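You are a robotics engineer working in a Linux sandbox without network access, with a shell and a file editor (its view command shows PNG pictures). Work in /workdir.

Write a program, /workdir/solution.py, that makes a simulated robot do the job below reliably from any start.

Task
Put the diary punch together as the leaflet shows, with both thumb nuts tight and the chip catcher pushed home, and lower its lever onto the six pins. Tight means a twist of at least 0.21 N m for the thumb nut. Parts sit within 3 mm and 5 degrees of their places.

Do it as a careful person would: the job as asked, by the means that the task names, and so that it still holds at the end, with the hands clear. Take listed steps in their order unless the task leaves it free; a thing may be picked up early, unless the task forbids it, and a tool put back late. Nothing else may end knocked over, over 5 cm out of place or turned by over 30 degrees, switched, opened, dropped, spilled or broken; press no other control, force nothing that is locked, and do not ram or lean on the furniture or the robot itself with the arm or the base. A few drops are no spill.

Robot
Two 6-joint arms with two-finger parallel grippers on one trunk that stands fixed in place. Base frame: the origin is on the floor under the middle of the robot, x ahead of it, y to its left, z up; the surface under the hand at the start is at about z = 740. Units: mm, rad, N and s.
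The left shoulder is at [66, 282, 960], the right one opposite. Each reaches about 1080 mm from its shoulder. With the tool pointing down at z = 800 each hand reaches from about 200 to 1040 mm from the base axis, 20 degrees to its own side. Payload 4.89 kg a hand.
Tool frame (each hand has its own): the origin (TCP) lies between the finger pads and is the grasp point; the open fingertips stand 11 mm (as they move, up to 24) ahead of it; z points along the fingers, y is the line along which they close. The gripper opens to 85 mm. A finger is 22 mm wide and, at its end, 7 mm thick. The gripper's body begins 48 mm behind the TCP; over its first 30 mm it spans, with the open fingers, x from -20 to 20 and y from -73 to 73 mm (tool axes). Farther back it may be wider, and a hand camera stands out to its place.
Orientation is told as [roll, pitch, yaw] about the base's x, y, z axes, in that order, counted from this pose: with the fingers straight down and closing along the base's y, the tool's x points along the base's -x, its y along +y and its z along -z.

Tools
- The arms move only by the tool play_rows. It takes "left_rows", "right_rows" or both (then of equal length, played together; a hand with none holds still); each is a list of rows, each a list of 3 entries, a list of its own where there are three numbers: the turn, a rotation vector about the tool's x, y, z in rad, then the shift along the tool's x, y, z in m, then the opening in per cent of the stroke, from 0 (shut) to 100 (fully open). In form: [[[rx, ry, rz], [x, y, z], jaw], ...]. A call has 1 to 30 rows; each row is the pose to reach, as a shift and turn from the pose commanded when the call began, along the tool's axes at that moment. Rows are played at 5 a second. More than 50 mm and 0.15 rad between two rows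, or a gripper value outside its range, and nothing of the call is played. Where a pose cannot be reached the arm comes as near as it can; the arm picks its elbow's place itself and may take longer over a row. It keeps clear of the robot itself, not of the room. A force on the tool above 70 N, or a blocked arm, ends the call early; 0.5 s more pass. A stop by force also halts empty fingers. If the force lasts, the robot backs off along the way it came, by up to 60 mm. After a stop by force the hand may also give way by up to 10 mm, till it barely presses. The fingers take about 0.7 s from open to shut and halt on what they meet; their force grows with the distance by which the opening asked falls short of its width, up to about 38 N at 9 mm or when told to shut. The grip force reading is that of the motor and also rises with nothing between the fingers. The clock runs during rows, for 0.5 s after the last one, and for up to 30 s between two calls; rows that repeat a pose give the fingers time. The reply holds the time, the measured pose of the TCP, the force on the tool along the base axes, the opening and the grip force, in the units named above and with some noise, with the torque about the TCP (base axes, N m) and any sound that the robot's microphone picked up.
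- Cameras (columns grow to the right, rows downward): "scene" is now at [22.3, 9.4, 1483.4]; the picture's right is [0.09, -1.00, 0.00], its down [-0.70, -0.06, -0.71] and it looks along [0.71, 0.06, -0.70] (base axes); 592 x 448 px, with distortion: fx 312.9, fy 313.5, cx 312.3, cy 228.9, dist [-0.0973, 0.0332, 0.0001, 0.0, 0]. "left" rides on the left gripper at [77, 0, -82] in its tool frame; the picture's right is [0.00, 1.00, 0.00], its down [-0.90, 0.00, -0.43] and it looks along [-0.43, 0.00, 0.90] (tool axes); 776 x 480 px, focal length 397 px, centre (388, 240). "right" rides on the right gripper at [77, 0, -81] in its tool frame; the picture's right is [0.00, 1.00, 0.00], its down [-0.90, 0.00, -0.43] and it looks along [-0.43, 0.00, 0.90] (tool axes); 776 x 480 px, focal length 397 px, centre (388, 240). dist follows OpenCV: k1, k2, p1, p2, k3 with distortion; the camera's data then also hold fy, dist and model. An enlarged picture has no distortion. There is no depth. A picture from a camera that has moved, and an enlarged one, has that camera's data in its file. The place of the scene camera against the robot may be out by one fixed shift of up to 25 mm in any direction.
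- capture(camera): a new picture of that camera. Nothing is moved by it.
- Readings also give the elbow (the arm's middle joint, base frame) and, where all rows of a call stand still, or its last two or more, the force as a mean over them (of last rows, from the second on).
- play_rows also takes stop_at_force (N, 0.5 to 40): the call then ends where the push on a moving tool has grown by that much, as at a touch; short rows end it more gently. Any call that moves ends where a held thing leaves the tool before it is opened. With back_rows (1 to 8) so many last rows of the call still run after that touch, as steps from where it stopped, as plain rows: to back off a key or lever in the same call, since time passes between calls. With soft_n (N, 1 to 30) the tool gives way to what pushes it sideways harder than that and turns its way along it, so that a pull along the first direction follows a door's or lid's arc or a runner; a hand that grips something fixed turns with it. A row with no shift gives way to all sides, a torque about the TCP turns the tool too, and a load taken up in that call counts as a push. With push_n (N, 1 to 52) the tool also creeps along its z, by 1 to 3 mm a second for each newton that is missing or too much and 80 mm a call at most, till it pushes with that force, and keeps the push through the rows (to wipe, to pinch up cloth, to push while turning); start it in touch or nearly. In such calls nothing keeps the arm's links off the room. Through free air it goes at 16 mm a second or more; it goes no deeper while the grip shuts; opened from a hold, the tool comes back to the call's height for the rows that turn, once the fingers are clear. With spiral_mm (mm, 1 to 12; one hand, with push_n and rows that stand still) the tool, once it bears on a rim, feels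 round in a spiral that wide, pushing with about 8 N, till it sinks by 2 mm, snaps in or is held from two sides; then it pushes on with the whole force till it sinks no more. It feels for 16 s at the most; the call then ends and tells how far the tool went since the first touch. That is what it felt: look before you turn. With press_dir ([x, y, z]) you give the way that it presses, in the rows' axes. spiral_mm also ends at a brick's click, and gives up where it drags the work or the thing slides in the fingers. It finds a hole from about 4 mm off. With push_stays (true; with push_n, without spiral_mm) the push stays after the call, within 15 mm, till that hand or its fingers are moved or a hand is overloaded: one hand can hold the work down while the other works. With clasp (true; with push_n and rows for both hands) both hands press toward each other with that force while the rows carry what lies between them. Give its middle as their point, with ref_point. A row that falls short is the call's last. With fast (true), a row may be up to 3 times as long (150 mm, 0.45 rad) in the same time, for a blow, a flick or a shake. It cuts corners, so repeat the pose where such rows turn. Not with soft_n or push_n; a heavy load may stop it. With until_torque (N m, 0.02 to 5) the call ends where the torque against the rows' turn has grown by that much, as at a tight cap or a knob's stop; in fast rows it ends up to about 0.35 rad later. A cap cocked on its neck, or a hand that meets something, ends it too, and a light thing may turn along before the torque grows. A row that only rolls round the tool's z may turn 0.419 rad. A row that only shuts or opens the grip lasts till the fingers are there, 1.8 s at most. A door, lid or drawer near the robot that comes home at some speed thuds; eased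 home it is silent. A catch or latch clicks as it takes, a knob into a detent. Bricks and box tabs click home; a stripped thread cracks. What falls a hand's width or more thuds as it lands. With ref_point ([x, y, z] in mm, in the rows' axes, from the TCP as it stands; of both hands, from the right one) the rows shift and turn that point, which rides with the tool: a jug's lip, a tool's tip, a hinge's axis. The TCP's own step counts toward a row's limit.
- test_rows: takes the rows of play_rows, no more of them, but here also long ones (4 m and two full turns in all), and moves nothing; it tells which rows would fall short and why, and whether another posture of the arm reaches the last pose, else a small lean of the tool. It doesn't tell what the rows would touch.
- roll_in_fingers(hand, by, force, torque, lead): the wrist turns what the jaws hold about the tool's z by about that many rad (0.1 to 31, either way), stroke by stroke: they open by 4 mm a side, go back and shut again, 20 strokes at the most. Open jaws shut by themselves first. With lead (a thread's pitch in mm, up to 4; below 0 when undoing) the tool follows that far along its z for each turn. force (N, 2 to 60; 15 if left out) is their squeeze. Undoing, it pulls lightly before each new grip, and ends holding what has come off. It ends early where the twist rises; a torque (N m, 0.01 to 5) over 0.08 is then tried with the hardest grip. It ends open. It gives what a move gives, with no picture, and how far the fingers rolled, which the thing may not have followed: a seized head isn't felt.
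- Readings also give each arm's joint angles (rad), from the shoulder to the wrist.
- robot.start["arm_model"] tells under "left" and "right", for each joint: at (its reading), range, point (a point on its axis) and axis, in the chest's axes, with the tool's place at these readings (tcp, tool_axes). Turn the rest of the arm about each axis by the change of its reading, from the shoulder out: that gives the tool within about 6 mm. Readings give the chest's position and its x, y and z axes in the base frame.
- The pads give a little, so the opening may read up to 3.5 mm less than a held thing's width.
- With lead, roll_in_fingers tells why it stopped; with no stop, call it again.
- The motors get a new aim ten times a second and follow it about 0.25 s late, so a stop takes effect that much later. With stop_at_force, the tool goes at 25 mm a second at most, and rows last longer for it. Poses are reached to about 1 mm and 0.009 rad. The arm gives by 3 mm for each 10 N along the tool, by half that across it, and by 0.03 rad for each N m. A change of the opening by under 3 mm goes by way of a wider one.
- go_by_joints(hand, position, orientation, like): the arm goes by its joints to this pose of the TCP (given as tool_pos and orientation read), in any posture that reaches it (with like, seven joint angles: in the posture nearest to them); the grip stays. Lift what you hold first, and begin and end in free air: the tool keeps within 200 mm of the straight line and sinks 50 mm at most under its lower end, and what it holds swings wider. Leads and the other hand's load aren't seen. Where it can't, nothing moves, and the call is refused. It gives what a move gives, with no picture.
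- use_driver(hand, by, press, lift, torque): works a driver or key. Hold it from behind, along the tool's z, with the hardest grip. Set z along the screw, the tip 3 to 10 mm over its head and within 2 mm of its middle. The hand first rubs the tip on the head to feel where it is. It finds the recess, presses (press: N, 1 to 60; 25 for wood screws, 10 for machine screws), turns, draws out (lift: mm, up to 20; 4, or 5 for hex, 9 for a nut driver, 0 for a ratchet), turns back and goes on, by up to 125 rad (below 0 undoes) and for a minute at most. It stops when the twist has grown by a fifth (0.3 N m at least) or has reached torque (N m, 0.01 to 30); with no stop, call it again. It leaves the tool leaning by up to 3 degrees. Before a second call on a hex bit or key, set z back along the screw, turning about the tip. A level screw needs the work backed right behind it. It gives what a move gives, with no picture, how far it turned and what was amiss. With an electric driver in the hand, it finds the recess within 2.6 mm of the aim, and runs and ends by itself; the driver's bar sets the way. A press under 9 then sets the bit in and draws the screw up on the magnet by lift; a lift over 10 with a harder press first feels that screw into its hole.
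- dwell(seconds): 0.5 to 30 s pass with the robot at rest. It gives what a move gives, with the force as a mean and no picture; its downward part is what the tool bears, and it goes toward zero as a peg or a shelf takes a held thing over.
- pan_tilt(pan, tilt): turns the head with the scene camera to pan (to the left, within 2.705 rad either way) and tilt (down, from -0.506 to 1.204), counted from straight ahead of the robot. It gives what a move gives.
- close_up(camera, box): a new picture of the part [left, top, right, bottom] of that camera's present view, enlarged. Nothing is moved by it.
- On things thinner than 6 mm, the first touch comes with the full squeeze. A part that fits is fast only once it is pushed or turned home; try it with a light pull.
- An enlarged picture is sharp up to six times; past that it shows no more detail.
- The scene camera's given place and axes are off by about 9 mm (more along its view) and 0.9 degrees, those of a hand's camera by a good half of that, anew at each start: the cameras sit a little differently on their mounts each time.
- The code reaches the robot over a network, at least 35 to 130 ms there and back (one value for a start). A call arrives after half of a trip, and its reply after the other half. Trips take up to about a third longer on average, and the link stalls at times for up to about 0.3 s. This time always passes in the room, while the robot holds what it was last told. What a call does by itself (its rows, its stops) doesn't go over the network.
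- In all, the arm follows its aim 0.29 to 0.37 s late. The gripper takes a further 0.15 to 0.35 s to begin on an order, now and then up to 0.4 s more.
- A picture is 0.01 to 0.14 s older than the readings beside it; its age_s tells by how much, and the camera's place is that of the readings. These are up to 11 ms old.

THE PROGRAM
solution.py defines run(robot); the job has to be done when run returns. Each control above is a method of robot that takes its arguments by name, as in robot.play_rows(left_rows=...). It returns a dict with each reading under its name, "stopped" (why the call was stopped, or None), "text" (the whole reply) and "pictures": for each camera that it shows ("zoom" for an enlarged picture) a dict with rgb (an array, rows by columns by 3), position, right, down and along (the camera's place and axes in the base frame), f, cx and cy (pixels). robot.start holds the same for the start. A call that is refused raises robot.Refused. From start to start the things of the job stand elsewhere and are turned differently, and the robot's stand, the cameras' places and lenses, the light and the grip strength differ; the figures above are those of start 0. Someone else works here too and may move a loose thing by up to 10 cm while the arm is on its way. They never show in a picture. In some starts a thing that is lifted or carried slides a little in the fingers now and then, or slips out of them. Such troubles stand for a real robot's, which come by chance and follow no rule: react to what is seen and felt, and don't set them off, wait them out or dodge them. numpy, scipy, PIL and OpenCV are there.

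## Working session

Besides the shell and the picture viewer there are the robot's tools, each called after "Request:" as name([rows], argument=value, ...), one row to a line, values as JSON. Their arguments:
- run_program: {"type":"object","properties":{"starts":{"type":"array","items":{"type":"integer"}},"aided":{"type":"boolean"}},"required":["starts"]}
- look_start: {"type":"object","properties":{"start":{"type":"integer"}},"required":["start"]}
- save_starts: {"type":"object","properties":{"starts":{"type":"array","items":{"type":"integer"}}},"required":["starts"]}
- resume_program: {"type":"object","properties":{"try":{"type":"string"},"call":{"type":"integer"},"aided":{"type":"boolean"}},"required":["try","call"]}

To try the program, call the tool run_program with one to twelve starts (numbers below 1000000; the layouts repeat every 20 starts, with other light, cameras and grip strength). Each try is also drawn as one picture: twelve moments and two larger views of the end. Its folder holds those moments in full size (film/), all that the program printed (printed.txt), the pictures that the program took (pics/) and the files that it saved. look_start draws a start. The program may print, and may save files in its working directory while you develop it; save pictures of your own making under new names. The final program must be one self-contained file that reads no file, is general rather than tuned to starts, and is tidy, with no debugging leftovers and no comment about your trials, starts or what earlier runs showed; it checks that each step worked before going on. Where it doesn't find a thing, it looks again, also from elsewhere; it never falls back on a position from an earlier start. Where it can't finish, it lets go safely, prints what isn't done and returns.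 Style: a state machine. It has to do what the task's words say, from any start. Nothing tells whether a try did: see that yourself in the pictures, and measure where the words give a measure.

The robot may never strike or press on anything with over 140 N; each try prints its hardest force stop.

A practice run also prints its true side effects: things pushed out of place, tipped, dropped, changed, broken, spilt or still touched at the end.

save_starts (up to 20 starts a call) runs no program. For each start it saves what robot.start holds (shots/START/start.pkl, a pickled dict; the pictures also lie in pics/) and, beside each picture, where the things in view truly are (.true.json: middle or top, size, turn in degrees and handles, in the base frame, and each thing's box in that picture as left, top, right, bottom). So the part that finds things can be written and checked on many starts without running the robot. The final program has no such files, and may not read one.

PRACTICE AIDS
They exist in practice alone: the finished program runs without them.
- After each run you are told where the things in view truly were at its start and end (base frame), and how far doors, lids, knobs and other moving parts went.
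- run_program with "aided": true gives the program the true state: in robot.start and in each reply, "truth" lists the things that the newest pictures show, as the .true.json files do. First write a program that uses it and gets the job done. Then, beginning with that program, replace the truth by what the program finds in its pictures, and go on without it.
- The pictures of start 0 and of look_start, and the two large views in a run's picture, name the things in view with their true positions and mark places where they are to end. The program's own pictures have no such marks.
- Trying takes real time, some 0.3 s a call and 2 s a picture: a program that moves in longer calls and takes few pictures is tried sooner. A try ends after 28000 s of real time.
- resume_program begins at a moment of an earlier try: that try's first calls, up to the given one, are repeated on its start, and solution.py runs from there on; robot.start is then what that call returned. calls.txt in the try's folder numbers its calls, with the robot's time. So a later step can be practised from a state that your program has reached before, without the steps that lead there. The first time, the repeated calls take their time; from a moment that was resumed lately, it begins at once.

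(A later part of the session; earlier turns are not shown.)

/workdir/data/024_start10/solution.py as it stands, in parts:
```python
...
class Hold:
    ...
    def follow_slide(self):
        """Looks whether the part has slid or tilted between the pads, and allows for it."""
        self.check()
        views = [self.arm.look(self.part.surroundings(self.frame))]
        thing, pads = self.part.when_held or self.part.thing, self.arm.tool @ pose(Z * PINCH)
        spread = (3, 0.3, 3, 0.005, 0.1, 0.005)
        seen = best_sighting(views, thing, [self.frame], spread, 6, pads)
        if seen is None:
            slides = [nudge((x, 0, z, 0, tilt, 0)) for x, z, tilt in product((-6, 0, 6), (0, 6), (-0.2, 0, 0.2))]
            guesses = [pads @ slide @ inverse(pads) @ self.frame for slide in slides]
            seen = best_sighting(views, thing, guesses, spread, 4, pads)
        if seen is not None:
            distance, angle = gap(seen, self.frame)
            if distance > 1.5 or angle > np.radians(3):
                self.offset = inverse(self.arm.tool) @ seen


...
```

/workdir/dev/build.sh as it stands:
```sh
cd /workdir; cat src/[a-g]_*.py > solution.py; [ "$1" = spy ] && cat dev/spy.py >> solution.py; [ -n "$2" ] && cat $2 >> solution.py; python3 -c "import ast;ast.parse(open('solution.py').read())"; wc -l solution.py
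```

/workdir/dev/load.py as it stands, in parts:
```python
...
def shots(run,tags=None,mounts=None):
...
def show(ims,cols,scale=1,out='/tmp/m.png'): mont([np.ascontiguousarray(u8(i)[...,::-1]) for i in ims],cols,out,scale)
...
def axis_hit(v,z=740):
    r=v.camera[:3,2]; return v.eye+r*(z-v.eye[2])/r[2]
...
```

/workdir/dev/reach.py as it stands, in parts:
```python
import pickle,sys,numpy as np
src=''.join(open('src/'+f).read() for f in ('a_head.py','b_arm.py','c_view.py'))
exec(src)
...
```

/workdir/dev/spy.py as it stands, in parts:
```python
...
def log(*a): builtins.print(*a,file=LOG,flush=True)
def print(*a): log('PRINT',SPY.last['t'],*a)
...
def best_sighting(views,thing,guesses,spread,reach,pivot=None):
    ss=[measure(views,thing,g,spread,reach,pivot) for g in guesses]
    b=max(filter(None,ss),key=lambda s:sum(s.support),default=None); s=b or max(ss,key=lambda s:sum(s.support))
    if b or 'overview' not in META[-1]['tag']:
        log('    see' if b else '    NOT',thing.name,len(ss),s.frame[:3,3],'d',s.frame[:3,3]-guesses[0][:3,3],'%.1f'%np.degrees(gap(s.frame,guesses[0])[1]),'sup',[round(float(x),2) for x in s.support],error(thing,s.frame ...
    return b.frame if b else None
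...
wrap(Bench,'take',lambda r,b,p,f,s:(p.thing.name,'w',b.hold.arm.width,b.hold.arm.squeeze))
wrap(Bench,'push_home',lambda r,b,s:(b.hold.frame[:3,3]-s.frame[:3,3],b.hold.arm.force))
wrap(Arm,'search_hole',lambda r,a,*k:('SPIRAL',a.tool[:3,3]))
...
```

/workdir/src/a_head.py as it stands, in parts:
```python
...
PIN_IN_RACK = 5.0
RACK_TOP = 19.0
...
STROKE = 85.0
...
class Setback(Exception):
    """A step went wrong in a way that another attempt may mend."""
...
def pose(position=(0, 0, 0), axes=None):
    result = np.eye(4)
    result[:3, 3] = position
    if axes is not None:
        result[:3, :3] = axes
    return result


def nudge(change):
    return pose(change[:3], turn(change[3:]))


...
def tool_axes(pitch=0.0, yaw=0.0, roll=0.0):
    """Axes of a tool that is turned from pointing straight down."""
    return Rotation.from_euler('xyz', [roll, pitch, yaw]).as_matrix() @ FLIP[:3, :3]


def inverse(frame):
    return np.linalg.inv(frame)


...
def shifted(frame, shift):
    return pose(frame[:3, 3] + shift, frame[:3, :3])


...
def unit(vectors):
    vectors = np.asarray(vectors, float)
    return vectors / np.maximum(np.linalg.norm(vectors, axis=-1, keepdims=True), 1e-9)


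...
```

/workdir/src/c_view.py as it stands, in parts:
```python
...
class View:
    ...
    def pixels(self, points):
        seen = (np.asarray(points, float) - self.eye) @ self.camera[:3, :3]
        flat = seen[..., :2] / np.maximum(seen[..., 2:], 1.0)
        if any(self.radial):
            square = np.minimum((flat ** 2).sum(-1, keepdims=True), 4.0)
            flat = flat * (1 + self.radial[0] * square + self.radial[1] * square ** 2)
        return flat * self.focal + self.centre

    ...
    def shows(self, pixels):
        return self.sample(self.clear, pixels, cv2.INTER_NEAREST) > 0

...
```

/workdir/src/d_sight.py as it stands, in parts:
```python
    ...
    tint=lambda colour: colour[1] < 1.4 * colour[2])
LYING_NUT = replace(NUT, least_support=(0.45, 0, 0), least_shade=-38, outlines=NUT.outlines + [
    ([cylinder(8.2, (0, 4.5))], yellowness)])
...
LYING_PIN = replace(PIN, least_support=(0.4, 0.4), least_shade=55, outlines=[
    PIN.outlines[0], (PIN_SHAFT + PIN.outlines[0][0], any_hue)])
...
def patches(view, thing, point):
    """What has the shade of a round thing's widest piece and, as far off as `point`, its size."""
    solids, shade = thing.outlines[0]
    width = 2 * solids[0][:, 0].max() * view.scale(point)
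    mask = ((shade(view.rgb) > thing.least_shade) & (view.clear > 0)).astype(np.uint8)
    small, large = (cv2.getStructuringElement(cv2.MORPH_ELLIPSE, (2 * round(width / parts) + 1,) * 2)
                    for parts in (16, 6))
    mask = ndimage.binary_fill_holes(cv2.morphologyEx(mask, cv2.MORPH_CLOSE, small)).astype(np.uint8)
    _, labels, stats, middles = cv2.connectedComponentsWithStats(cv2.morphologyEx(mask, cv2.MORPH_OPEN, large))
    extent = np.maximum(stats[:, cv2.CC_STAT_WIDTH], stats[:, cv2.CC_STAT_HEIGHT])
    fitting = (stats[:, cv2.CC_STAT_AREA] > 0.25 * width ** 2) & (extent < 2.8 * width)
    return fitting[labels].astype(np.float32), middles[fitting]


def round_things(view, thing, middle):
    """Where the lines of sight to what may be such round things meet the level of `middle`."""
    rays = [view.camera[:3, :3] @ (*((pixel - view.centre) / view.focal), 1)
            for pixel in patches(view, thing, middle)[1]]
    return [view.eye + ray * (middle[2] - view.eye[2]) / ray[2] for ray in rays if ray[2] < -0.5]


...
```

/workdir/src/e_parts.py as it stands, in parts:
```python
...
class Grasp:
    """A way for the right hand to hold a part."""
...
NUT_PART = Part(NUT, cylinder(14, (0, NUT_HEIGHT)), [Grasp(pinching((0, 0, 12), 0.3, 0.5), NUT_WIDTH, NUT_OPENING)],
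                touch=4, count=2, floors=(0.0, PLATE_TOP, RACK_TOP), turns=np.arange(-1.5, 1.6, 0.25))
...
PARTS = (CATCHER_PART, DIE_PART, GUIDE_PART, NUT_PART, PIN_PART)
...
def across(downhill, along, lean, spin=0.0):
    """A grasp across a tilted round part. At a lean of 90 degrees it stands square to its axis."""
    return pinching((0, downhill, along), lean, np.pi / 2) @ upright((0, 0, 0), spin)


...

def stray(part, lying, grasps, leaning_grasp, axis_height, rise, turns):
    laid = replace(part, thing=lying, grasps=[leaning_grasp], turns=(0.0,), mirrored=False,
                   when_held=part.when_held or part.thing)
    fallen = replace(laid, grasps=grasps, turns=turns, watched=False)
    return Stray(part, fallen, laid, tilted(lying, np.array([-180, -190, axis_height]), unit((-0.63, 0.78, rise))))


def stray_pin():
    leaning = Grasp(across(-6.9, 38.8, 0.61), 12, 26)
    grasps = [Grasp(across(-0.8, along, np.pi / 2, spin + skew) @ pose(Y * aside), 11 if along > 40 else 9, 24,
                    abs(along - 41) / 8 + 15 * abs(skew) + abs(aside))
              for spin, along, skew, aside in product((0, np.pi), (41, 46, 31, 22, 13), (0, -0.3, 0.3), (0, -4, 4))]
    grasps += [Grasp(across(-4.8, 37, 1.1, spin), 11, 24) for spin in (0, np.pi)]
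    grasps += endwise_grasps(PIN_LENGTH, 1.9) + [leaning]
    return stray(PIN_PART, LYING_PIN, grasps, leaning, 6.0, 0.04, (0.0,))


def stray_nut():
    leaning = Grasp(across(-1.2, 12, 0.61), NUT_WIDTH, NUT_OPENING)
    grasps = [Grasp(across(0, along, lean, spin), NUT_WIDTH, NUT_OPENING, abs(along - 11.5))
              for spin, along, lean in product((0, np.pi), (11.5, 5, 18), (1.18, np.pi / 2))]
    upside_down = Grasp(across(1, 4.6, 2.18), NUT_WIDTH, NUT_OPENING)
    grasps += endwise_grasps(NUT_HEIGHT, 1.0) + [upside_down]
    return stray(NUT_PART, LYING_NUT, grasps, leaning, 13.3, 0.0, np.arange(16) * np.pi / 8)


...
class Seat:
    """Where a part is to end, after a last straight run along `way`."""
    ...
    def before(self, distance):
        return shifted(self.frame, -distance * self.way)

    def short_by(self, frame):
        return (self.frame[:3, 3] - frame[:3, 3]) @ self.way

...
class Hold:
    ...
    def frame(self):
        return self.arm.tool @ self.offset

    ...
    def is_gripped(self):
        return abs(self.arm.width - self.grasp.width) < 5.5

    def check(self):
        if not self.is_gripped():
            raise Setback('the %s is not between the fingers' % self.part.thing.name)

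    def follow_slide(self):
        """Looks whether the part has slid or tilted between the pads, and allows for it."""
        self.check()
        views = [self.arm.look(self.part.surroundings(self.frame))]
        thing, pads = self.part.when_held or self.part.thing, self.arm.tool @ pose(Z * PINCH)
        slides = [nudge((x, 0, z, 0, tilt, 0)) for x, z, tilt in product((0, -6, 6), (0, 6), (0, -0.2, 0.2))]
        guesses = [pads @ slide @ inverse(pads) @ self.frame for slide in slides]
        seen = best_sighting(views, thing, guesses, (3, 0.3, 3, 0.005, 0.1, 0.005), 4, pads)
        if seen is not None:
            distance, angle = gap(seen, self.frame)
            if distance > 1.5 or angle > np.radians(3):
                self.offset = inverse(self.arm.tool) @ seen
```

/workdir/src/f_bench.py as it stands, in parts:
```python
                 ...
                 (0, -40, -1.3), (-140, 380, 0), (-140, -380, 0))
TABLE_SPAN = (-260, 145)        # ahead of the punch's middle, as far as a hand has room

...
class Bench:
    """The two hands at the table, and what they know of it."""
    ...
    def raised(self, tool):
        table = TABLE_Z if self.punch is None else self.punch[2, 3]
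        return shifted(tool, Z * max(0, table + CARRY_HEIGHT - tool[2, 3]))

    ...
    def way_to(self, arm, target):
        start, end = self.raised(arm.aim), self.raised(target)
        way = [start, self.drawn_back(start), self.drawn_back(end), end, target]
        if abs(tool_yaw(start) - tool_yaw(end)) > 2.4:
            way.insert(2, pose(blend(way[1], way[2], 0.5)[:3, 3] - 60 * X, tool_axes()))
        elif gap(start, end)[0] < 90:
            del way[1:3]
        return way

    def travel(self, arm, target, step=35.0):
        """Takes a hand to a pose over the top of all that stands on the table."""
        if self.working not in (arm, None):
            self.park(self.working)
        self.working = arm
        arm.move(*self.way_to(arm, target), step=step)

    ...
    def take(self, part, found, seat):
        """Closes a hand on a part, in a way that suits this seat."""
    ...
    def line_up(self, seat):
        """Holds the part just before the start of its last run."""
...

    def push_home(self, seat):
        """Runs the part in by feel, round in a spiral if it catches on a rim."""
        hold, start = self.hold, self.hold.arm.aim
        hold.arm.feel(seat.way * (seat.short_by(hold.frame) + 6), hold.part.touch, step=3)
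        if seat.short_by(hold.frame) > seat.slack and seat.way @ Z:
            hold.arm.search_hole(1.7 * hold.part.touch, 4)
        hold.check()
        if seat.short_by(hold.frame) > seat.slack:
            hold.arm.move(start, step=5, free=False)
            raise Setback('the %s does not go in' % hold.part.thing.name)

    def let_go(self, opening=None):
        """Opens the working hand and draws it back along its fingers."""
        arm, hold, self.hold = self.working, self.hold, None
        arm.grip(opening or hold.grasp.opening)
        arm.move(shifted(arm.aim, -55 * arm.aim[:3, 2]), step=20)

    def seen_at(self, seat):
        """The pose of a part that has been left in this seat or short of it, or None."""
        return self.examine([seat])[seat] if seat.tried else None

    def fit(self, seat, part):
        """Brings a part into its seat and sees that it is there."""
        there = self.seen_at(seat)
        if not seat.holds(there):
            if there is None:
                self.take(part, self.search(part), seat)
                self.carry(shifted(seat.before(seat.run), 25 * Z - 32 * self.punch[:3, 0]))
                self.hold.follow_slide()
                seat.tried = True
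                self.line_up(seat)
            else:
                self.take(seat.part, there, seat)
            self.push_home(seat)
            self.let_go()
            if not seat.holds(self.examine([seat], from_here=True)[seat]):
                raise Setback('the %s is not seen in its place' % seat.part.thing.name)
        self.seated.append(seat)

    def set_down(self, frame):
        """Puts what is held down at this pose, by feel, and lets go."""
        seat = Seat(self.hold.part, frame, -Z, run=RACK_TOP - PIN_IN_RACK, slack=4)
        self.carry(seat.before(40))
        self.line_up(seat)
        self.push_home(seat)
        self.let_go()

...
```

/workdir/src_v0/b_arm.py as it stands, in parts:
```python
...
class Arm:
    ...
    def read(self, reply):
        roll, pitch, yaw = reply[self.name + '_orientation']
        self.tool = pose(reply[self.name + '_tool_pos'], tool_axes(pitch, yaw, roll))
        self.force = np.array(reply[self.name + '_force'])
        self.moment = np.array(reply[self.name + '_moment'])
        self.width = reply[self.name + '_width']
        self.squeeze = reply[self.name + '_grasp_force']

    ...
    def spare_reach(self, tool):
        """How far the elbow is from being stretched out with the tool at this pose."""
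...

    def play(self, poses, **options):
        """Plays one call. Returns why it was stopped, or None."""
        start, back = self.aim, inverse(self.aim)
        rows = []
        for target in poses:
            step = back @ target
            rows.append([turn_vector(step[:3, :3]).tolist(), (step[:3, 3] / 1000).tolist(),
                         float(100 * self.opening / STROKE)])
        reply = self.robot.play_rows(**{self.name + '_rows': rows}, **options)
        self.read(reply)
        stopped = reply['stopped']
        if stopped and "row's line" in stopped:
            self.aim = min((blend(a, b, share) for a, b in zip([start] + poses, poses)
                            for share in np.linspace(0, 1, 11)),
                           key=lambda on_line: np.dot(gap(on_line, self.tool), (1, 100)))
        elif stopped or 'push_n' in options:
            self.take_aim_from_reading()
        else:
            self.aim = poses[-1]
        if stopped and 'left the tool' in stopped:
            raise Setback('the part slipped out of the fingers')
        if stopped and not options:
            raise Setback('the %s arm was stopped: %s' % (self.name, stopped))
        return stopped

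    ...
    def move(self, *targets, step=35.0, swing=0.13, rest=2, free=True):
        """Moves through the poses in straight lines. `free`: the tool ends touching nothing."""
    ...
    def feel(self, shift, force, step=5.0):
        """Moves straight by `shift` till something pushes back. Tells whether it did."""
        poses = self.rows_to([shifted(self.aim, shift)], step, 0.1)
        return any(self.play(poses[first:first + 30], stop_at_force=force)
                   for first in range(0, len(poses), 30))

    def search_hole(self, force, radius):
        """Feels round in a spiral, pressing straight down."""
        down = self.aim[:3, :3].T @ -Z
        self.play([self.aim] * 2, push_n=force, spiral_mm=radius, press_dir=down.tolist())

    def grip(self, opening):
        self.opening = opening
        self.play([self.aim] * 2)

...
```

```bash
cd /workdir; python3 - <<'EOF'
p='src/d_sight.py'; s=open(p).read()
s=s.replace('''    small, large = (cv2.getStructuringElement(cv2.MORPH_ELLIPSE, (2 * round(width / parts) + 1,) * 2)
                    for parts in (16, 6))
''','''    disc = cv2.getStructuringElement(cv2.MORPH_ELLIPSE, (2 * round(width / 9) + 1,) * 2)
''').replace("MORPH_CLOSE, small","MORPH_CLOSE, disc").replace("MORPH_OPEN, large","MORPH_OPEN, disc").replace("> 0.25 * width ** 2","> 0.2 * width ** 2").replace("least_shade=-38","least_shade=-40")
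open(p,'w').write(s)
EOF
sed -i '/^C=list(triples/,$d' /tmp/c.py; python3 /tmp/c.py | cut -c1-330
cat > dev/x_inject.py <<'EOF'

_carry=Bench.carry
DROPS={'pin':[1,0,0,1,0,0],'thumb nut':[1,0]}
def carry(b,frame):
    h=b.hold; todo=DROPS.get(h.part.thing.name)
    if todo and h.part in PARTS and todo.pop(0):
        a=h.arm; rng=np.random.default_rng(int(abs(a.mount[0,3])*1000)+SPY.n)
        a.move(shifted(a.aim,40*Z),step=15)
        if h.part is NUT_PART: b.travel(a,pose((rng.uniform(690,760),rng.uniform(-260,-100),rng.uniform(830,860)),tool_axes(rng.uniform(0.4,0.9))))
        else: a.move(shifted(a.aim,np.array([rng.uniform(-10,0),rng.uniform(0,20),rng.uniform(0,70)]))@nudge([0,0,0,*rng.normal(0,0.15,2),0]))
        b.hold=None; a.grip(45); a.opening=0; a.grip(0); log('   DROPPED')
        raise Setback('dropped on purpose')
    _carry(b,frame)
Bench.carry=carry
SETBACKS_IN_ALL=12
EOF
sh dev/build.sh spy dev/x_inject.py
```

```text
nut 133 2 [('022_start1', 22, [654.0, -43.0, 749.0]), ('024_start7', 16, [646.0, -290.0, 753.0])] 704 [[863, -241], [808, -64], [857, -102], [827, -18], [665, 293], [828, -17], [946, 79], [827, 116], [954, 444], [906, -118], [937, -53], [832, 179], [889, 193], [938, -53], [940, -139], [857, 143], [769, 72], [919, 58], [947, 135]
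pin 581 3 [('021_start23', 60, [863.0, -73.0, 745.0]), ('021_start23', 68, [863.0, -73.0, 745.0]), ('021_start23', 76, [863.0, -73.0, 745.0])] 35 [[608, -146], [605, -143], [606, -144], [606, -142], [606, -143], [607, -147], [605, -144], [606, -144], [606, -142], [606, -143], [608, -147], [605, -143], [605, -144], [606, -142], [
1594 solution.py
```

Request:
run_program(starts=[0,1,6,9], aided=true)

```text
start 0: the program ran to its end; ended at 1210 s after 560 calls; force stops 0; side effects: punch pin on the floor; picture: runs/025_start0/film.png
truly, at the start (base frame, mm): chip catcher middle [644.0, 289.0, 750.0], turned -89.0 degrees; die plate middle [890.0, 290.0, 756.0], turned -90.0 degrees; pin guide middle [807.0, 318.0, 750.0], turned -93.0 degrees; punch pin middle [810.0, -130.0, 768.0], turned -90.0 degrees; punch pin middle [810.0, -170.0, 768.0], turned -90.0 degrees; punch pin middle [810.0, -210.0, 768.0], turned -90.0 degrees; punch pin middle [860.0, -130.0, 768.0], turned -90.0 degrees; punch pin middle [860.0, -170.0, 768.0], turned -90.0 degrees; punch pin middle [860.0, -210.0, 768.0], turned -90.0 degrees; thumb nut middle [725.0, -141.0, 749.0], turned -58.0 degrees; thumb nut middle [635.0, -128.0, 749.0], turned -127.0 degrees
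truly, at the end (base frame, mm): chip catcher middle [796.0, 50.0, 756.0], turned -90.0 degrees; die plate middle [815.0, 49.0, 780.0], turned -90.0 degrees; pin guide middle [814.0, 50.0, 795.0], turned -90.0 degrees; punch pin middle [92.0, -372.0, 6.0], turned 120.0 degrees; punch pin middle [814.0, 79.0, 812.0], turned -90.0 degrees; punch pin middle [815.0, 60.0, 812.0], turned -82.0 degrees; punch pin middle [815.0, 98.0, 812.0], turned -89.0 degrees; punch pin middle [814.0, 22.0, 812.0], turned -86.0 degrees; punch pin middle [814.0, 41.0, 812.0], turned -90.0 degrees; thumb nut middle [815.0, 128.0, 814.0], turned -9.0 degrees; thumb nut middle [815.0, -28.0, 814.0], turned 127.0 degrees
truly, parts that move: diary punch lever turns from 0 (shut) to 125 (open) degrees: 125 at the start, 125 to 125 on the way, 125 at the end

start 1: the program ran to its end; ended at 1222 s after 552 calls; force stops 0; side effects: none; picture: runs/025_start1/film.png
truly, at the start (base frame, mm): chip catcher middle [699.0, 257.0, 750.0], turned -73.0 degrees; die plate middle [890.0, 290.0, 756.0], turned -90.0 degrees; pin guide middle [810.0, 327.0, 750.0], turned -85.0 degrees; punch pin middle [810.0, -130.0, 768.0], turned -90.0 degrees; punch pin middle [810.0, -170.0, 768.0], turned -90.0 degrees; punch pin middle [810.0, -210.0, 768.0], turned -90.0 degrees; punch pin middle [860.0, -130.0, 768.0], turned -90.0 degrees; punch pin middle [860.0, -170.0, 768.0], turned -90.0 degrees; punch pin middle [860.0, -210.0, 768.0], turned -90.0 degrees; thumb nut middle [654.0, -43.0, 749.0], turned -72.0 degrees; thumb nut middle [711.0, -109.0, 749.0], turned -125.0 degrees; diary punch lever middle [940.0, 50.0, 927.0], turned to 125.0 degrees (shut 0.0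, open 125.0)
truly, at the end (base frame, mm): chip catcher middle [796.0, 50.0, 756.0], turned -90.0 degrees; die plate middle [815.0, 49.0, 780.0], turned -90.0 degrees; pin guide middle [815.0, 49.0, 795.0], turned -90.0 degrees; punch pin middle [816.0, 2.0, 812.0], turned 45.0 degrees; punch pin middle [816.0, 78.0, 812.0], turned -90.0 degrees; punch pin middle [816.0, 59.0, 812.0], turned -83.0 degrees; punch pin middle [815.0, 96.0, 812.0], turned -90.0 degrees; punch pin middle [815.0, 21.0, 812.0], turned -152.0 degrees; punch pin middle [815.0, 40.0, 812.0], turned -90.0 degrees; thumb nut middle [815.0, 128.0, 814.0], turned 85.0 degrees; thumb nut middle [815.0, -28.0, 814.0], turned -154.0 degrees
truly, parts that move: diary punch lever turns from 0 (shut) to 125 (open) degrees: 125 at the start, -0 to 125 on the way, -0 at the end

start 6: the program ran to its end; ended at 1756 s after 743 calls; force stops 0; side effects: none; picture: runs/025_start6/film.png
truly, at the start (base frame, mm): chip catcher middle [649.0, 267.0, 750.0], turned -110.0 degrees; die plate middle [890.0, 290.0, 756.0], turned -90.0 degrees; pin guide middle [788.0, 288.0, 750.0], turned -97.0 degrees; punch pin middle [810.0, -130.0, 768.0], turned -90.0 degrees; punch pin middle [810.0, -170.0, 768.0], turned -90.0 degrees; punch pin middle [810.0, -210.0, 768.0], turned -90.0 degrees; punch pin middle [860.0, -130.0, 768.0], turned -90.0 degrees; punch pin middle [860.0, -170.0, 768.0], turned -90.0 degrees; punch pin middle [860.0, -210.0, 768.0], turned -90.0 degrees; thumb nut middle [643.0, -83.0, 749.0], turned -129.0 degrees; thumb nut middle [613.0, -175.0, 749.0], turned -60.0 degrees; diary punch lever middle [940.0, 50.0, 927.0], turned to 125.0 degrees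 (shut 0.0, open 125.0)
truly, at the end (base frame, mm): chip catcher middle [795.0, 50.0, 756.0], turned -90.0 degrees; die plate middle [815.0, 49.0, 780.0], turned -90.0 degrees; pin guide middle [816.0, 49.0, 795.0], turned -90.0 degrees; punch pin middle [815.0, 21.0, 812.0], turned 97.0 degrees; punch pin middle [816.0, 78.0, 812.0], turned -90.0 degrees; punch pin middle [815.0, 59.0, 812.0], turned -81.0 degrees; punch pin middle [816.0, 97.0, 812.0], turned -84.0 degrees; punch pin middle [816.0, 39.0, 812.0], turned -90.0 degrees; thumb nut middle [815.0, 128.0, 814.0], turned 40.0 degrees; thumb nut middle [815.0, -28.0, 814.0], turned -87.0 degrees
truly, parts that move: diary punch lever turns from 0 (shut) to 125 (open) degrees: 125 at the start, 125 to 125 on the way, 125 at the end

start 9: the program ran to its end; ended at 1318 s after 584 calls; force stops 0; side effects: none; picture: runs/025_start9/film.png
truly, at the start (base frame, mm): chip catcher middle [699.0, 251.0, 750.0], turned -86.0 degrees; die plate middle [890.0, 290.0, 756.0], turned -90.0 degrees; pin guide middle [815.0, 317.0, 750.0], turned -97.0 degrees; punch pin middle [810.0, -130.0, 768.0], turned -90.0 degrees; punch pin middle [810.0, -170.0, 768.0], turned -90.0 degrees; punch pin middle [810.0, -210.0, 768.0], turned -90.0 degrees; punch pin middle [860.0, -130.0, 768.0], turned -90.0 degrees; punch pin middle [860.0, -170.0, 768.0], turned -90.0 degrees; punch pin middle [860.0, -210.0, 768.0], turned -90.0 degrees; thumb nut middle [634.0, -5.0, 749.0], turned -83.0 degrees; thumb nut middle [739.0, -261.0, 749.0], turned -59.0 degrees
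truly, at the end (base frame, mm): chip catcher middle [796.0, 49.0, 756.0], turned -90.0 degrees; die plate middle [816.0, 49.0, 780.0], turned -90.0 degrees; pin guide middle [815.0, 49.0, 795.0], turned -90.0 degrees; punch pin middle [800.0, -104.0, 762.0], turned 97.0 degrees; punch pin middle [815.0, 59.0, 812.0], turned -82.0 degrees; punch pin middle [815.0, 97.0, 812.0], turned -88.0 degrees; punch pin middle [815.0, 21.0, 812.0], turned -136.0 degrees; punch pin middle [815.0, 40.0, 812.0], turned -89.0 degrees; thumb nut middle [815.0, 128.0, 814.0], turned 36.0 degrees; thumb nut middle [815.0, -28.0, 814.0], turned -86.0 degrees
truly, parts that move: diary punch lever turns from 0 (shut) to 125 (open) degrees: 125 at the start, 125 to 125 on the way, 125 at the end
```

```bash
cd /workdir; cp -r runs/025_start* data/; cat > dev/sum.sh <<'EOF'
for d in "$@"; do echo "== $d"; grep -E -A1 "measure_round \[" $d/log.txt | grep choose > /tmp/_g; grep -E "PRINT|CRASH|Error|SLIP|stop:|measure_round \[|^calls" $d/log.txt | cat - /tmp/_g | sed -E 's/^ *(PRINT|stop:) ([0-9.]+)/\2 \1/; s/^ +//; s/.*SLIP.*-> ([0-9.]+) (.*)/\1 SLIP \2/' | sort -n | grep -v "left the tool" | sed -E 's/\[\(\[.*//; s/Setback in "[^"]*": //; s/measure_round \[[^]]*\]/meas/; s/array//; s/ +/ /g; s/choose_grasp/grasp/; s/stopped in row//; s/; the commanded.*//' | cut -c1-110; done
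EOF
sh dev/sum.sh runs/025_start*
```

```text
== runs/025_start0
calls 560 cpu 121.349882072
174.2 PRINT the right arm fell short of a pose.
189.1 PRINT the thumb nut is not between the fingers.
207.2 grasp right yaw 2.56 1.57 w 27.0 cost 0.0 reach 360 122
207.2 meas (([ 612.4, -121.2, 752.9]), [-0.83, 0.55, -0.0]) 
400.7 grasp right yaw 0.23 -0.90 w 27.0 cost 0.0 reach 220 258
400.7 meas (([ 706.7, -212.6, 752.1]), [-0.97, -0.23, 0.01]) 
465.6 grasp right yaw 2.25 1.57 w 27.0 cost 0.0 reach 297 62
465.6 meas (([ 635.8, -141.1, 752.8]), [-0.63, 0.78, -0.0]) 
680.1 PRINT dropped on purpose.
710.4 stop:  2 (right hand): it sank and bears again, or is held from two sides
745.5 stop:  2 (right hand): it sank and bears again, or is held from two sides
764.9 PRINT dropped on purpose.
844.9 stop:  2 (right hand): it sank and bears again, or is held from two sides
864.6 grasp right yaw 1.57 1.57 w 12 cost 0.0 reach 100 76
864.6 meas (([ 850.2, -170.3, 782.3]), [0.0, 0.0, 1.0]) 
915.6 stop:  2 (right hand): it sank and bears again, or is held from two sides
935.0 grasp right yaw -0.01 -0.90 w 11 cost 0.0 reach 129 255
935.0 meas (([ 799. , -119.9, 764. ]), [-1.0, 0.01, -0.03]) 
961.1 PRINT the part slipped out of the fingers.
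961.1 SLIP [634.4, -140.4, 807.7] 0.0 20
1007.0 PRINT no loose pin is to be seen.
1056.5 PRINT no loose pin is to be seen.
1105.9 PRINT no loose pin is to be seen.
1155.2 PRINT no loose pin is to be seen.
1204.2 PRINT no loose pin is to be seen.
1210.0 PRINT Not done: put the pins in; look the punch over; lower the lever.
== runs/025_start1
calls 552 cpu 130.276429066
182.3 PRINT dropped on purpose.
186.5 PRINT the right arm fell short of a pose.
190.5 PRINT the right arm fell short of a pose.
193.5 PRINT the right arm fell short of a pose.
210.3 grasp right yaw 0.50 0.50 w 27.0 cost 0.0 reach 261 134
210.3 meas (([ 711.2, -109.1, 749.1]), [0.0, 0.0, 1.0]) 
412.8 grasp right yaw 0.50 0.50 w 27.0 cost 0.0 reach 322 51
412.8 meas (([ 679.6, -197.4, 749.1]), [0.0, 0.0, 1.0]) 
635.0 PRINT dropped on purpose.
665.6 stop:  2 (right hand): it sank and bears again, or is held from two sides
716.6 PRINT dropped on purpose.
756.0 stop:  2 (right hand): it sank and bears again, or is held from two sides
804.8 grasp right yaw -0.42 -0.89 w 11 cost 0.0 reach 80 255
804.8 meas (([ 847.3, -154.4, 764.8]), [-0.91, 0.41, 0.02]) 
852.4 grasp right yaw 2.24 1.57 w 12 cost 0.0 reach 296 107
852.4 meas (([ 646. , -153.6, 746. ]), [-0.62, 0.78, 0.02]) 
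913.0 grasp left yaw 2.33 2.25 w 11 cost 0.0 reach 246 88
913.0 meas (([659.1, 143.2, 746.2]), [-0.69, 0.73, 0.03]) 
981.6 grasp right yaw 2.25 1.57 w 12 cost 0.0 reach 298 114
981.6 meas (([ 645.7, -154.4, 745.2]), [-0.63, 0.78, 0.03]) 
1025.7 stop:  2 (right hand): it sank and bears again, or is held from two sides
1027.6 PRINT the pin does not go in.
1086.0 meas (([ 644.4, -153. , 745.8]), [-0.63, 0.77, 0.02]) 
1160.7 stop:  2 (right hand): it sank and bears again, or is held from two sides
1221.5 PRINT The punch is together and its lever is down.
== runs/025_start6
calls 743 cpu 206.985104645
196.1 PRINT dropped on purpose.
200.7 PRINT the right arm fell short of a pose.
218.9 grasp right yaw 0.50 0.50 w 27.0 cost 0.0 reach 375 134
218.9 meas (([ 613. , -175.4, 749.8]), [0.0, 0.0, 1.0]) 
418.4 grasp right yaw 2.41 2.25 w 27.0 cost 0.0 reach 324 203
418.4 meas (([ 659.8, -161.6, 749.9]), [-0.03, 0.03, -1.0]) 
491.0 grasp right yaw 2.25 1.57 w 27.0 cost 0.0 reach 298 62
491.0 meas (([ 636.9, -141.9, 753.3]), [-0.63, 0.78, -0.01]) 
718.1 PRINT dropped on purpose.
803.5 stop:  2 (right hand): it sank and bears again, or is held from two sides
823.8 PRINT dropped on purpose.
924.8 grasp right yaw -0.99 2.25 w 11 cost 0.0 reach 88 255
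924.8 meas (([ 826.6, -151.6, 765.2]), [0.54, -0.84, 0.03]) 
989.4 grasp right yaw 2.24 1.57 w 12 cost 0.0 reach 297 108
989.4 meas (([ 646.4, -154.6, 746.4]), [-0.62, 0.78, 0.03]) 
1036.2 stop:  2 (right hand): it sank and bears again, or is held from two sides
1038.0 PRINT the pin does not go in.
1097.1 grasp right yaw 1.64 0.68 w 47.0 cost 21.5 reach -3 258
1097.1 meas (([888.3, -55.9, 746. ]), [-1.0, -0.07, 0.02]) 
1127.4 PRINT the right arm fell short of a pose.
1149.1 meas (([ 647.1, -153.6, 746.4]), [-0.64, 0.77, 0.03]) 
1221.2 stop:  2 (right hand): it sank and bears again, or is held from two sides
1223.0 PRINT the pin does not go in.
1286.0 meas (([ 646. , -151.1, 746.2]), [-0.65, 0.76, 0.04]) 
1364.5 stop:  2 (right hand): it sank and bears again, or is held from two sides
1366.5 PRINT the pin does not go in.
1429.7 meas (([ 644.1, -149.9, 746.6]), [-0.66, 0.75, 0.03]) 
1501.4 stop:  2 (right hand): it sank and bears again, or is held from two sides
1503.2 PRINT the pin does not go in.
1561.2 meas (([ 641.4, -147.9, 746.3]), [-0.67, 0.74, 0.03]) 
1662.7 PRINT no loose pin is to be seen.
1706.0 PRINT no loose pin is to be seen.
1749.4 PRINT no loose pin is to be seen.
1755.6 PRINT Not done: put the pins in; look the punch over; lower the lever.
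== runs/025_start9
calls 584 cpu 192.077559788
72.0 PRINT the chip catcher is no longer where it was seen.
207.2 PRINT dropped on purpose.
211.5 PRINT the right arm fell short of a pose.
215.4 PRINT the right arm fell short of a pose.
232.0 grasp right yaw 0.50 0.50 w 27.0 cost 0.0 reach 281 133
232.0 meas (([ 739.2, -261.4, 748.9]), [0.0, 0.0, 1.0]) 
282.9 PRINT the part slipped out of the fingers.
282.9 SLIP [815.6, -27.5, 834.9] 25.6 9
458.1 meas None 
492.8 grasp right yaw 0.50 0.50 w 27.0 cost 0.0 reach 326 52
492.8 meas (([600.6, -51.7, 749. ]), [0.0, 0.0, 1.0]) 
721.8 PRINT dropped on purpose.
755.6 stop:  2 (right hand): it sank and bears again, or is held from two sides
790.7 stop:  2 (right hand): it sank and bears again, or is held from two sides
809.7 PRINT dropped on purpose.
852.1 stop:  2 (right hand): it sank and bears again, or is held from two sides
900.1 grasp right yaw 1.10 2.25 w 11 cost 0.0 reach 204 254
900.1 meas (([ 727.9, -246.3, 745.2]), [0.46, 0.89, 0.04]) 
950.7 grasp right yaw 2.26 1.58 w 12 cost 0.0 reach 301 106
950.7 meas (([ 646.6, -155.6, 745.5]), [-0.64, 0.77, 0.02]) 
1004.7 grasp right yaw 1.57 1.58 w 12 cost 0.0 reach 134 82
1004.7 meas (([ 802.3, -117.7, 782.5]), [0.0, 0.0, 1.0]) 
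1057.9 stop:  2 (right hand): it sank and bears again, or is held from two sides
1059.8 PRINT the pin does not go in.
1114.0 grasp left yaw 1.49 2.25 w 9 cost 3.5 reach 98 60
1114.0 meas (([ 799.5, -103.4, 760.9]), [0.05, 0.63, -0.77]) 
1144.4 PRINT the fingers met something on the way to the pin.
1168.7 grasp left yaw 1.03 1.95 w 9 cost 12.0 reach 94 59
1168.7 meas (([ 799.7, -103.5, 760.7]), [0.05, 0.63, -0.78]) 
1197.4 PRINT the fingers met something on the way to the pin.
1221.7 grasp left yaw 1.03 1.95 w 9 cost 12.0 reach 101 62
1221.7 meas (([ 799.6, -103.6, 761.8]), [0.05, 0.63, -0.78]) 
1251.5 PRINT the fingers met something on the way to the pin.
1275.8 grasp left yaw 1.94 2.55 w 9 cost 12.0 reach 100 59
1275.8 meas (([ 799.8, -103.5, 760.9]), [0.05, 0.63, -0.78]) 
1309.4 PRINT the fingers met something on the way to the pin.
1317.9 PRINT Not done: put the pins in; look the punch over; lower the lever.
```

```bash
cd /workdir; for s in 0 1 6 9; do echo == $s; grep -A4 "PINS follow_slide" runs/025_start$s/log.txt | grep -E "see pin 18|NOT pin 18|SPIRAL|push_home|not go" | sed -E 's/ +/ /g; s/see pin 18//; s/Setback in.*: //; s/sup \[[^]]*\]//; s/search_hole//' | awk '{ if ($0 ~ /tilt/) printf "\n%s",$0; else printf " |%s",$0 }' | cut -c1-190; echo; done
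```

```text
== 0

  [783. 99.3 828.6] d [0.4 2.8 0.3] 4.3  err [-0. 3.3 0.6] tilt 1 | 710.4  SPIRAL [814.5 94.8 845.3] | 710.4 push_home [-0.3 3.4 1. ] [-0.8 0.1 0.7]
  [783.1 81.3 827.7] d [0.3 3.4 0.4] 5.1  err [0.1 3.3 0.7] tilt 0 | 745.5  SPIRAL [813.4 76. 845.6] | 745.5 push_home [-0.5 3.4 0.3] [-0.9 -0.6 0.2]
  [784.4 58.1 830.1] d [-0.1 -0.6 0.3] 1.0  err [0.4 0.1 0.1] tilt 1 | 811.8  SPIRAL [814.7 51.8 845.6] | 811.8 push_home [-0.1 0.3 -0.5] [-0.7 -0.9 5. ]
  [783.2 44.4 830.9] d [0.4 3.5 0.4] 4.8  err [ 0.2 3.4 -0.1] tilt 1 | 844.9  SPIRAL [813.8 38.2 845.8] | 844.9 push_home [-0.7 2.9 0.8] [0.7 0.8 0.6]
  [781. 23.2 829.6] d [-0. 2.4 0.1] 2.4  err [-0. 2.2 -0.4] tilt 1 | 915.6  SPIRAL [813.5 17.6 844.9] | 915.6 push_home [-0.9 3.3 -0.3] [ 0.8 -0.4 0.4]

== 1

  [781.8 100.5 831.6] d [0.3 2.6 0.7] 4.6  err [-0.2 2.5 0.6] tilt 1 | 665.6  SPIRAL [814.3 94.1 846.1] | 665.6 push_home [ 0.9 1.1 -0.5] [-0.2 0.3 -0.4]
  [782.9 77.2 830.7] d [-0.1 -0.9 0.6] 0.6  err [-0.1 -0.8 0.7] tilt 0 | 696.5 push_home [ 1.1 -0.2 -0.5] [ 0.1 -0.9 0.5]
  [782.4 61.6 832.2] d [-0.2 2.5 0.9] 4.6  err [0.4 2.6 1.2] tilt 1 | 756.0  SPIRAL [816.2 54.3 844.2] | 756.0 push_home [ 1.1 -0.4 -1. ] [-0.6 0.2 1. ]
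  [783. 40.3 831.7] d [-0.1 -0.6 0.5] 0.5  err [ 0. -0.7 0.7] tilt 1 | 785.0 push_home [ 0.3 0.2 -0.1] [ 0.9 -0.3 -0.1]
  [783.4 20.4 831.7] d [ 0.3 -0.6 -0. ] 1.3  err [ 0.4 -0.6 0.7] tilt 1 | 889.4 push_home [ 0.1 -0.5 -0.2] [ 0.5 -1.2 1.5]
  [783.1 6.7 826.3] d [-0.1 4.6 -3.5] 8.6  err [ 0.1 4.7 -3.7] tilt 1 | 1025.7  SPIRAL [814.3 -24.7 847.3] |PRINT 1027.6 the pin does not go in.
  [782.4 2.5 829.8] d [-0.2 0.8 -0.4] 0.2  err [ 0.4 0.5 -0.2] tilt 1 | 1160.7  SPIRAL [816.5 -16.6 843.1] | 1160.7 push_home [ 1.7 -0.6 -0.3] [0.6 0.7 0.9]

== 6

  [783.3 96.6 830.2] d [-0.2 -0.3 0.9] 0.2  err [ 0.3 -0.4 1.2] tilt 1 | 764.5  SPIRAL [816.6 89.9 845.6] | 764.5 push_home [ 0.9 -0.9 -0.3] [-2.7 -0.5 6.2]
  [782.9 81.2 830.1] d [0. 2.5 0.5] 3.7  err [0.9 2.2 1.1] tilt 1 | 803.5  SPIRAL [816. 75. 847.] | 803.5 push_home [0.8 1.5 1.4] [ 0.4 -0.2 1.3]
  [783.3 58.8 828.5] d [ 0.3 -0.7 0.4] 0.6  err [ 0.3 -0.2 0.5] tilt 0 | 871.5  SPIRAL [815.1 49. 843.9] | 871.5 push_home [-0.5 -2.7 -0.7] [ 5.3 11.6 5.5]
  [781.7 39.2 830.1] d [ 0.3 -0.6 0.5] 0.3  err [-0.3 0.2 1.1] tilt 1 | 904.6 push_home [1.1 0.4 0.9] [-0.4 -0.8 0.2]
  [783.7 25. 825.7] d [-0.3 5.1 -3.7] 8.8  err [-0.3 4. -2.3] tilt 1 | 1036.2  SPIRAL [814.1 -7.2 849.1] |PRINT 1038.0 the pin does not go in.
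  [783.8 27.3 826.3] d [-0.5 4.9 -3.8] 6.4  err [-0.2 4.3 -2.7] tilt 1 | 1221.2  SPIRAL [814.1 -7.5 849.8] |PRINT 1223.0 the pin does not go in.
  [781.5 27.3 827.6] d [-0.5 5. -3.8] 7.1  err [ 0.5 4.3 -2.4] tilt 2 | 1364.5  SPIRAL [815.9 -6.3 848.4] |PRINT 1366.5 the pin does not go in.
  [782.1 26.5 826.1] d [ 0.5 5.6 -4.5] 8.1  err [ 0.1 4.5 -2.9] tilt 1 | 1501.4  SPIRAL [814.8 -7.8 849.3] |PRINT 1503.2 the pin does not go in.
  [783.9 24.3 828. ] d [ 0. 3.9 -1.9] 3.2  err [-0.1 1.3 1. ] tilt 4 | 1620.8 push_home [ 0.7 -0.1 0.7] [-0.2 -0.8 -0.1]

== 9

  [782.3 100.1 830.5] d [-0.2 2.6 0.6] 4.6  err [0.3 3.1 0.5] tilt 1 | 755.6  SPIRAL [815.6 93.8 845.2] | 755.6 push_home [-0.1 2. -0.4] [ 0.7 -0.2 0.4]
  [784. 81. 830.] d [-0.2 2.6 0.8] 4.7  err [-0. 3. 1.] tilt 1 | 790.7  SPIRAL [814. 74. 845.1] | 790.7 push_home [-0.3 0.6 0.7] [0. 0.1 0.8]
  [782.5 64.3 831.4] d [-0.2 5.1 1. ] 7.7  err [-0.5 3.3 1.4] tilt 5 | 852.1  SPIRAL [814.4 51.3 846.3] | 852.1 push_home [-0.5 -3.6 1.7] [0.8 0.7 0.9]
  [782.6 39.3 829.6] d [-0. -0.6 0.2] 0.6  err [-0.4 -0.7 0.6] tilt 0 | 880.7 push_home [-0. -0.5 0.6] [-0.4 -0.3 0.8]
  [782.9 22.3 829.8] d [ 0.2 0.6 -0.1] 0.2  err [-0.1 0.3 -0.2] tilt 1 | 984.9 push_home [0.2 0. 0.3] [0.1 0.2 1.9]
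  [782.9 5.7 829.6] d [0.2 3.7 0.3] 5.4  err [-0.1 3.7 0.6] tilt 1 | 1057.9  SPIRAL [815.5 1.4 850.6] |PRINT 1059.8 the pin does not go in.
```

```bash
cd /workdir; awk '/1097.1 measure_round/,/1149.1 meas/' runs/025_start6/log.txt | cut -c1-150 | head -20; cat > /tmp/b.py <<'EOF'
exec(open('/workdir/dev/t_pin.py').read())
vs=[v for v in shots('025_start6',['STRAY_PIN overview'])][-9:]
for v in vs: print(v.i,[t['centre'] for t in v.truth if t['name']=='punch pin' and t['centre'][2]<800],[p.round() for p in round_things(v,LYING_PIN,axis_hit(v,759)) if p[0]>835])
show([v.rgb for v in vs if v.shows(v.pixels(np.array([[880,-56,746]]))[None])[0,0]][:4],4,0.45)
EOF
python3 /tmp/b.py
```

```text
   1097.1 measure_round [861.8 -60.5 759. ] (array([888.3, -55.9, 746. ]), [-1.0, -0.07, 0.02]) [([647.0, -154.0, 746.0], 88), ([888.0, -56.0, 745.0],
   1097.1 choose_grasp right yaw 1.64 0.68 w 47.0 cost 21.5 reach -3 258
   1123.8 take pin w 46.8 30.0
PRINT 1127.4 Setback in "pick up a stray pin": the right arm fell short of a pose.
   sound: 1130.2 ['heard: thud']
 pic 83 call 491 t 1136.7 STRAY_PIN overview right
 pic 84 call 493 t 1141.2 STRAY_PIN measure_round right
 pic 85 call 495 t 1145.1 STRAY_PIN measure_round right
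 pic 86 call 497 t 1149.1 STRAY_PIN measure_round right
    see pin 145 [ 662.1 -171.7  745.6] d [ 27.3 -31.1  39.1] 143.9 sup [0.84, 0.67] err [ 15.1 -17.7   7.6] tilt 88
   1149.1 measure_round [ 642.2 -136.7  759. ] (array([ 647.1, -153.6,  746.4]), [-0.64, 0.77, 0.03]) [([647.0, -154.0, 746.0], 88), ([972.0, -114.0, 
154 [] []
155 [[972.0, -114.0, 746.0]] [array([842.,  73., 759.]), array([842.,  96., 759.]), array([961., -98., 759.])]
156 [[972.0, -114.0, 746.0]] [array([ 963., -100.,  759.])]
157 [[972.0, -114.0, 746.0]] []
158 [[972.0, -114.0, 746.0]] [array([875.,  13., 759.]), array([876.,  37., 759.]), array([875.,  61., 759.]), array([876.,  85., 759.]), array([876., 109., 759.])]
159 [[972.0, -114.0, 746.0]] [array([961., -91., 759.])]
160 [[972.0, -114.0, 746.0]] [array([841.,  25., 759.]), array([841.,  49., 759.])]
161 [[972.0, -114.0, 746.0]] []
162 [[972.0, -114.0, 746.0]] []
```

```bash
cd /workdir; grep -nE "^ *4(8[3-9]|9[0-1])[ :.]" runs/025_start6/calls.txt | cut -c1-200; python3 - <<'EOF'
import pickle
m=pickle.load(open('/workdir/runs/025_start6/meta.pkl','rb'))
for i in (82,83): print({k:v for k,v in m[i]['read'].items() if k.startswith('right')})
import pickle
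s=pickle.load(open('/workdir/shots/6/start.pkl','rb')); print(s['arm_model']['right']['range'])
EOF
```

```text
483:483 1121.5 s play_rows
484:484 1123.8 s play_rows
485:485 1125.6 s play_rows
486:486 1127.4 s play_rows
487:487 1128.6 s play_rows
488:488 1130.2 s play_rows
489:489 1131.1 s play_rows
490:490 1136.7 s play_rows
491:491 1136.9 s capture
{'right_tool_pos': [859.9, -79.4, 891.0], 'right_orientation': [0.002, -0.101, 1.398], 'right_force': [-0.2, 0.2, -0.4], 'right_mean force': [0.08, 0.18, -0.27], 'right_moment': [-0.01, 0.0, -0.02], 'right_width': 84.9, 'right_grasp_force': 0.2, 'right_joint angles': [0.222, 1.005, 0.0, 0.719, 1.761, 1.477, -1.175], 'right_elbow': [408.1, -332.0, 1189.4], "right joints allow a turn about the tool's z of": [4.189, -1.745]}
{'right_tool_pos': [787.5, -55.3, 1015.5], 'right_orientation': [0.002, 0.122, -0.001], 'right_force': [-0.6, -0.8, -0.2], 'right_mean force': [-0.19, 0.07, 0.02], 'right_moment': [-0.02, -0.01, -0.03], 'right_width': 84.8, 'right_grasp_force': 0.0, 'right_joint angles': [0.288, 0.935, 0.0, 0.496, 1.314, 1.534, 0.288], 'right_elbow': [387.7, -316.6, 1211.6], "right joints allow a turn about the tool's z of": [2.618, -3.316]}
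[[-2.96706, 2.96706], [-1.65806, 1.95477], [0.0, 0.0], [0.03491, 2.86234], [-1.15192, 4.76475], [-2.96706, 2.96706], [-3.05433, 3.05433]]
```

```bash
cd /workdir; cat > dev/ed.py <<'EOF'
def sub(s,a,b):
    assert s.count(a)==1,(s.count(a),a); return s.replace(a,b)
def between(s,a,b,new):
    i=s.index(a); j=s.index(b,i); return s[:i]+new+s[j:]
class F:
    def __init__(f,p): f.p='/workdir/src/'+p; f.s=open(f.p).read()
    def sub(f,a,b): f.s=sub(f.s,a,b); return f
    def between(f,a,b,n): f.s=between(f.s,a,b,n); return f
    def save(f): open(f.p,'w').write(f.s)
EOF
python3 - <<'EOF'
exec(open('dev/ed.py').read())
f=F('e_parts.py')
f.between("        slides = [nudge((x, 0, z","        if seen is not None:",'''        spread = (3, 0.3, 3, 0.005, 0.1, 0.005)
        seen = best_sighting(views, thing, [self.frame], spread, 6, pads)
        if seen is None:
            slides = [nudge((x, 0, z, 0, tilt, 0)) for x, z, tilt in product((-6, 0, 6), (0, 6), (-0.2, 0, 0.2))]
            guesses = [pads @ slide @ inverse(pads) @ self.frame for slide in slides]
            seen = best_sighting(views, thing, guesses, spread, 4, pads)
''')
f.sub("    grasps += [Grasp(across(-4.8, 37, 1.1, spin), 11, 24) for spin in (0, np.pi)]\n",
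'''    grasps += [Grasp(across(-4.8, along + 4.2 * way, np.pi / 2 + 0.47 * way, spin), 9, 24, abs(along - 41) / 8)
               for spin, along, way in product((0, np.pi), (41, 24), (-1, 1))]
''')
f.sub("axis_height, rise, turns):","axis_height, rise):").sub("turns=turns, watched","turns=np.arange(8) * np.pi / 4, watched")
f.sub("6.0, 0.04, (0.0,))","6.0, 0.04)").sub("13.3, 0.0, np.arange(16) * np.pi / 8)","13.3, 0.0)").sub("[-180, -190, axis_height]","[-120, -240, axis_height]")
f.save()
f=F('f_bench.py')
f.sub("TABLE_SPAN = (-260, 145)","TABLE_SPAN = (-260, 150)")
f.sub("        start, end = self.raised(arm.aim), self.raised(target)\n","        start, end = (arm.within_reach(self.raised(tool)) for tool in (arm.aim, target))\n")
f.between("    def push_home","    def let_go",'''    def push_home(self, seat):
        """Runs the part in by feel, round in a spiral if it catches on a rim. Backs off if it stays out."""
        hold, start = self.hold, self.hold.arm.aim
        hold.arm.feel(seat.way * (seat.short_by(hold.frame) + 6), hold.part.touch, step=3)
        if seat.short_by(hold.frame) > seat.slack and seat.way @ Z:
            hold.arm.search_hole(1.7 * hold.part.touch, 4)
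        hold.check()
        is_home = seat.short_by(hold.frame) <= seat.slack
        if not is_home:
            hold.arm.move(start, step=5, free=False)
        return is_home

    def put_in(self, seat):
        """Brings what is held before its seat, looks how it is held, and runs it in. Tries twice."""
        for _ in range(2):
            self.carry(shifted(seat.before(seat.run), 25 * Z - 32 * self.punch[:3, 0]))
            self.hold.follow_slide()
            seat.tried = True
            self.line_up(seat)
            if self.push_home(seat):
                return
        raise Setback('the %s does not go in' % seat.part.thing.name)

''')
f.between("                self.carry(shifted(seat.before(seat.run), 25 * Z - 32 * self.punch[:3, 0]))\n                self.hold.f","            self.let_go()\n            if not seat.holds",'''                self.put_in(seat)
            else:
                self.take(seat.part, there, seat)
                self.push_home(seat)
''')
i=f.s.index("    def set_down"); f.s=f.s[:i]+'''    def lower(self, most):
        """Lowers what is held till it rests on something."""
        self.hold.arm.feel(-most * Z, self.hold.part.touch, step=3)

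    def set_down(self, frame):
        """Puts what is held down at this pose, by feel, and lets go."""
        seat = Seat(self.hold.part, frame, -Z, run=RACK_TOP - PIN_IN_RACK)
        self.carry(seat.before(40))
        self.line_up(seat)
        self.lower(seat.run + 10)
        self.let_go()

    def free_the_hand(self):
        """After a setback: puts back what is held, or else down where it is, and lets go."""
        arm = self.working
        if self.hold and self.hold.is_gripped():
            with suppress(Setback, self.robot.Refused):
                self.set_down(self.hold.origin)
                return
        if self.hold and self.hold.is_gripped():
            with suppress(Setback, self.robot.Refused):
                self.lower(arm.tool[2, 3] - self.punch[2, 3])
        if arm:
            with suppress(Setback, self.robot.Refused):
                self.let_go(float(np.clip(arm.width + 12, arm.opening, STROKE)))


'''
f.save()
f=F('b_arm.py')
f.sub("    def play(self",'''    def within_reach(self, tool):
        """This pose, drawn towards the shoulder if the elbow would be stretched out."""
        inward = unit((self.shoulder - tool[:3, 3]) * (1, 1, 0))
        return shifted(tool, inward * np.clip(18 - self.spare_reach(tool), 0, 80))

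    def play(self''')
f.save()
s=open('dev/spy.py').read()
s=s.replace("(b.hold.frame[:3,3]-s.frame[:3,3],b.hold.arm.force)","(r,b.hold.frame[:3,3]-s.frame[:3,3],b.hold.arm.force)")
open('dev/spy.py','w').write(s)
s=open('dev/x_inject.py').read()
s=s.replace("tool_axes(rng.uniform(0.4,0.9))","tool_axes(-rng.uniform(0.7,1.2),0.5)").replace("'pin':[1,0,0,1,0,0]","'pin':[0,1,0,1,0,0]")
open('dev/x_inject.py','w').write(s)
EOF
sed -n '/def fit(self/,/seated.append/p' src/f_bench.py; sh dev/build.sh spy dev/x_inject.py
```

```text
    def fit(self, seat, part):
        """Brings a part into its seat and sees that it is there."""
        there = self.seen_at(seat)
        if not seat.holds(there):
            if there is None:
                self.take(part, self.search(part), seat)
                self.put_in(seat)
            else:
                self.take(seat.part, there, seat)
                self.push_home(seat)
            self.let_go()
            if not seat.holds(self.examine([seat], from_here=True)[seat]):
                raise Setback('the %s is not seen in its place' % seat.part.thing.name)
        self.seated.append(seat)
1619 solution.py
```

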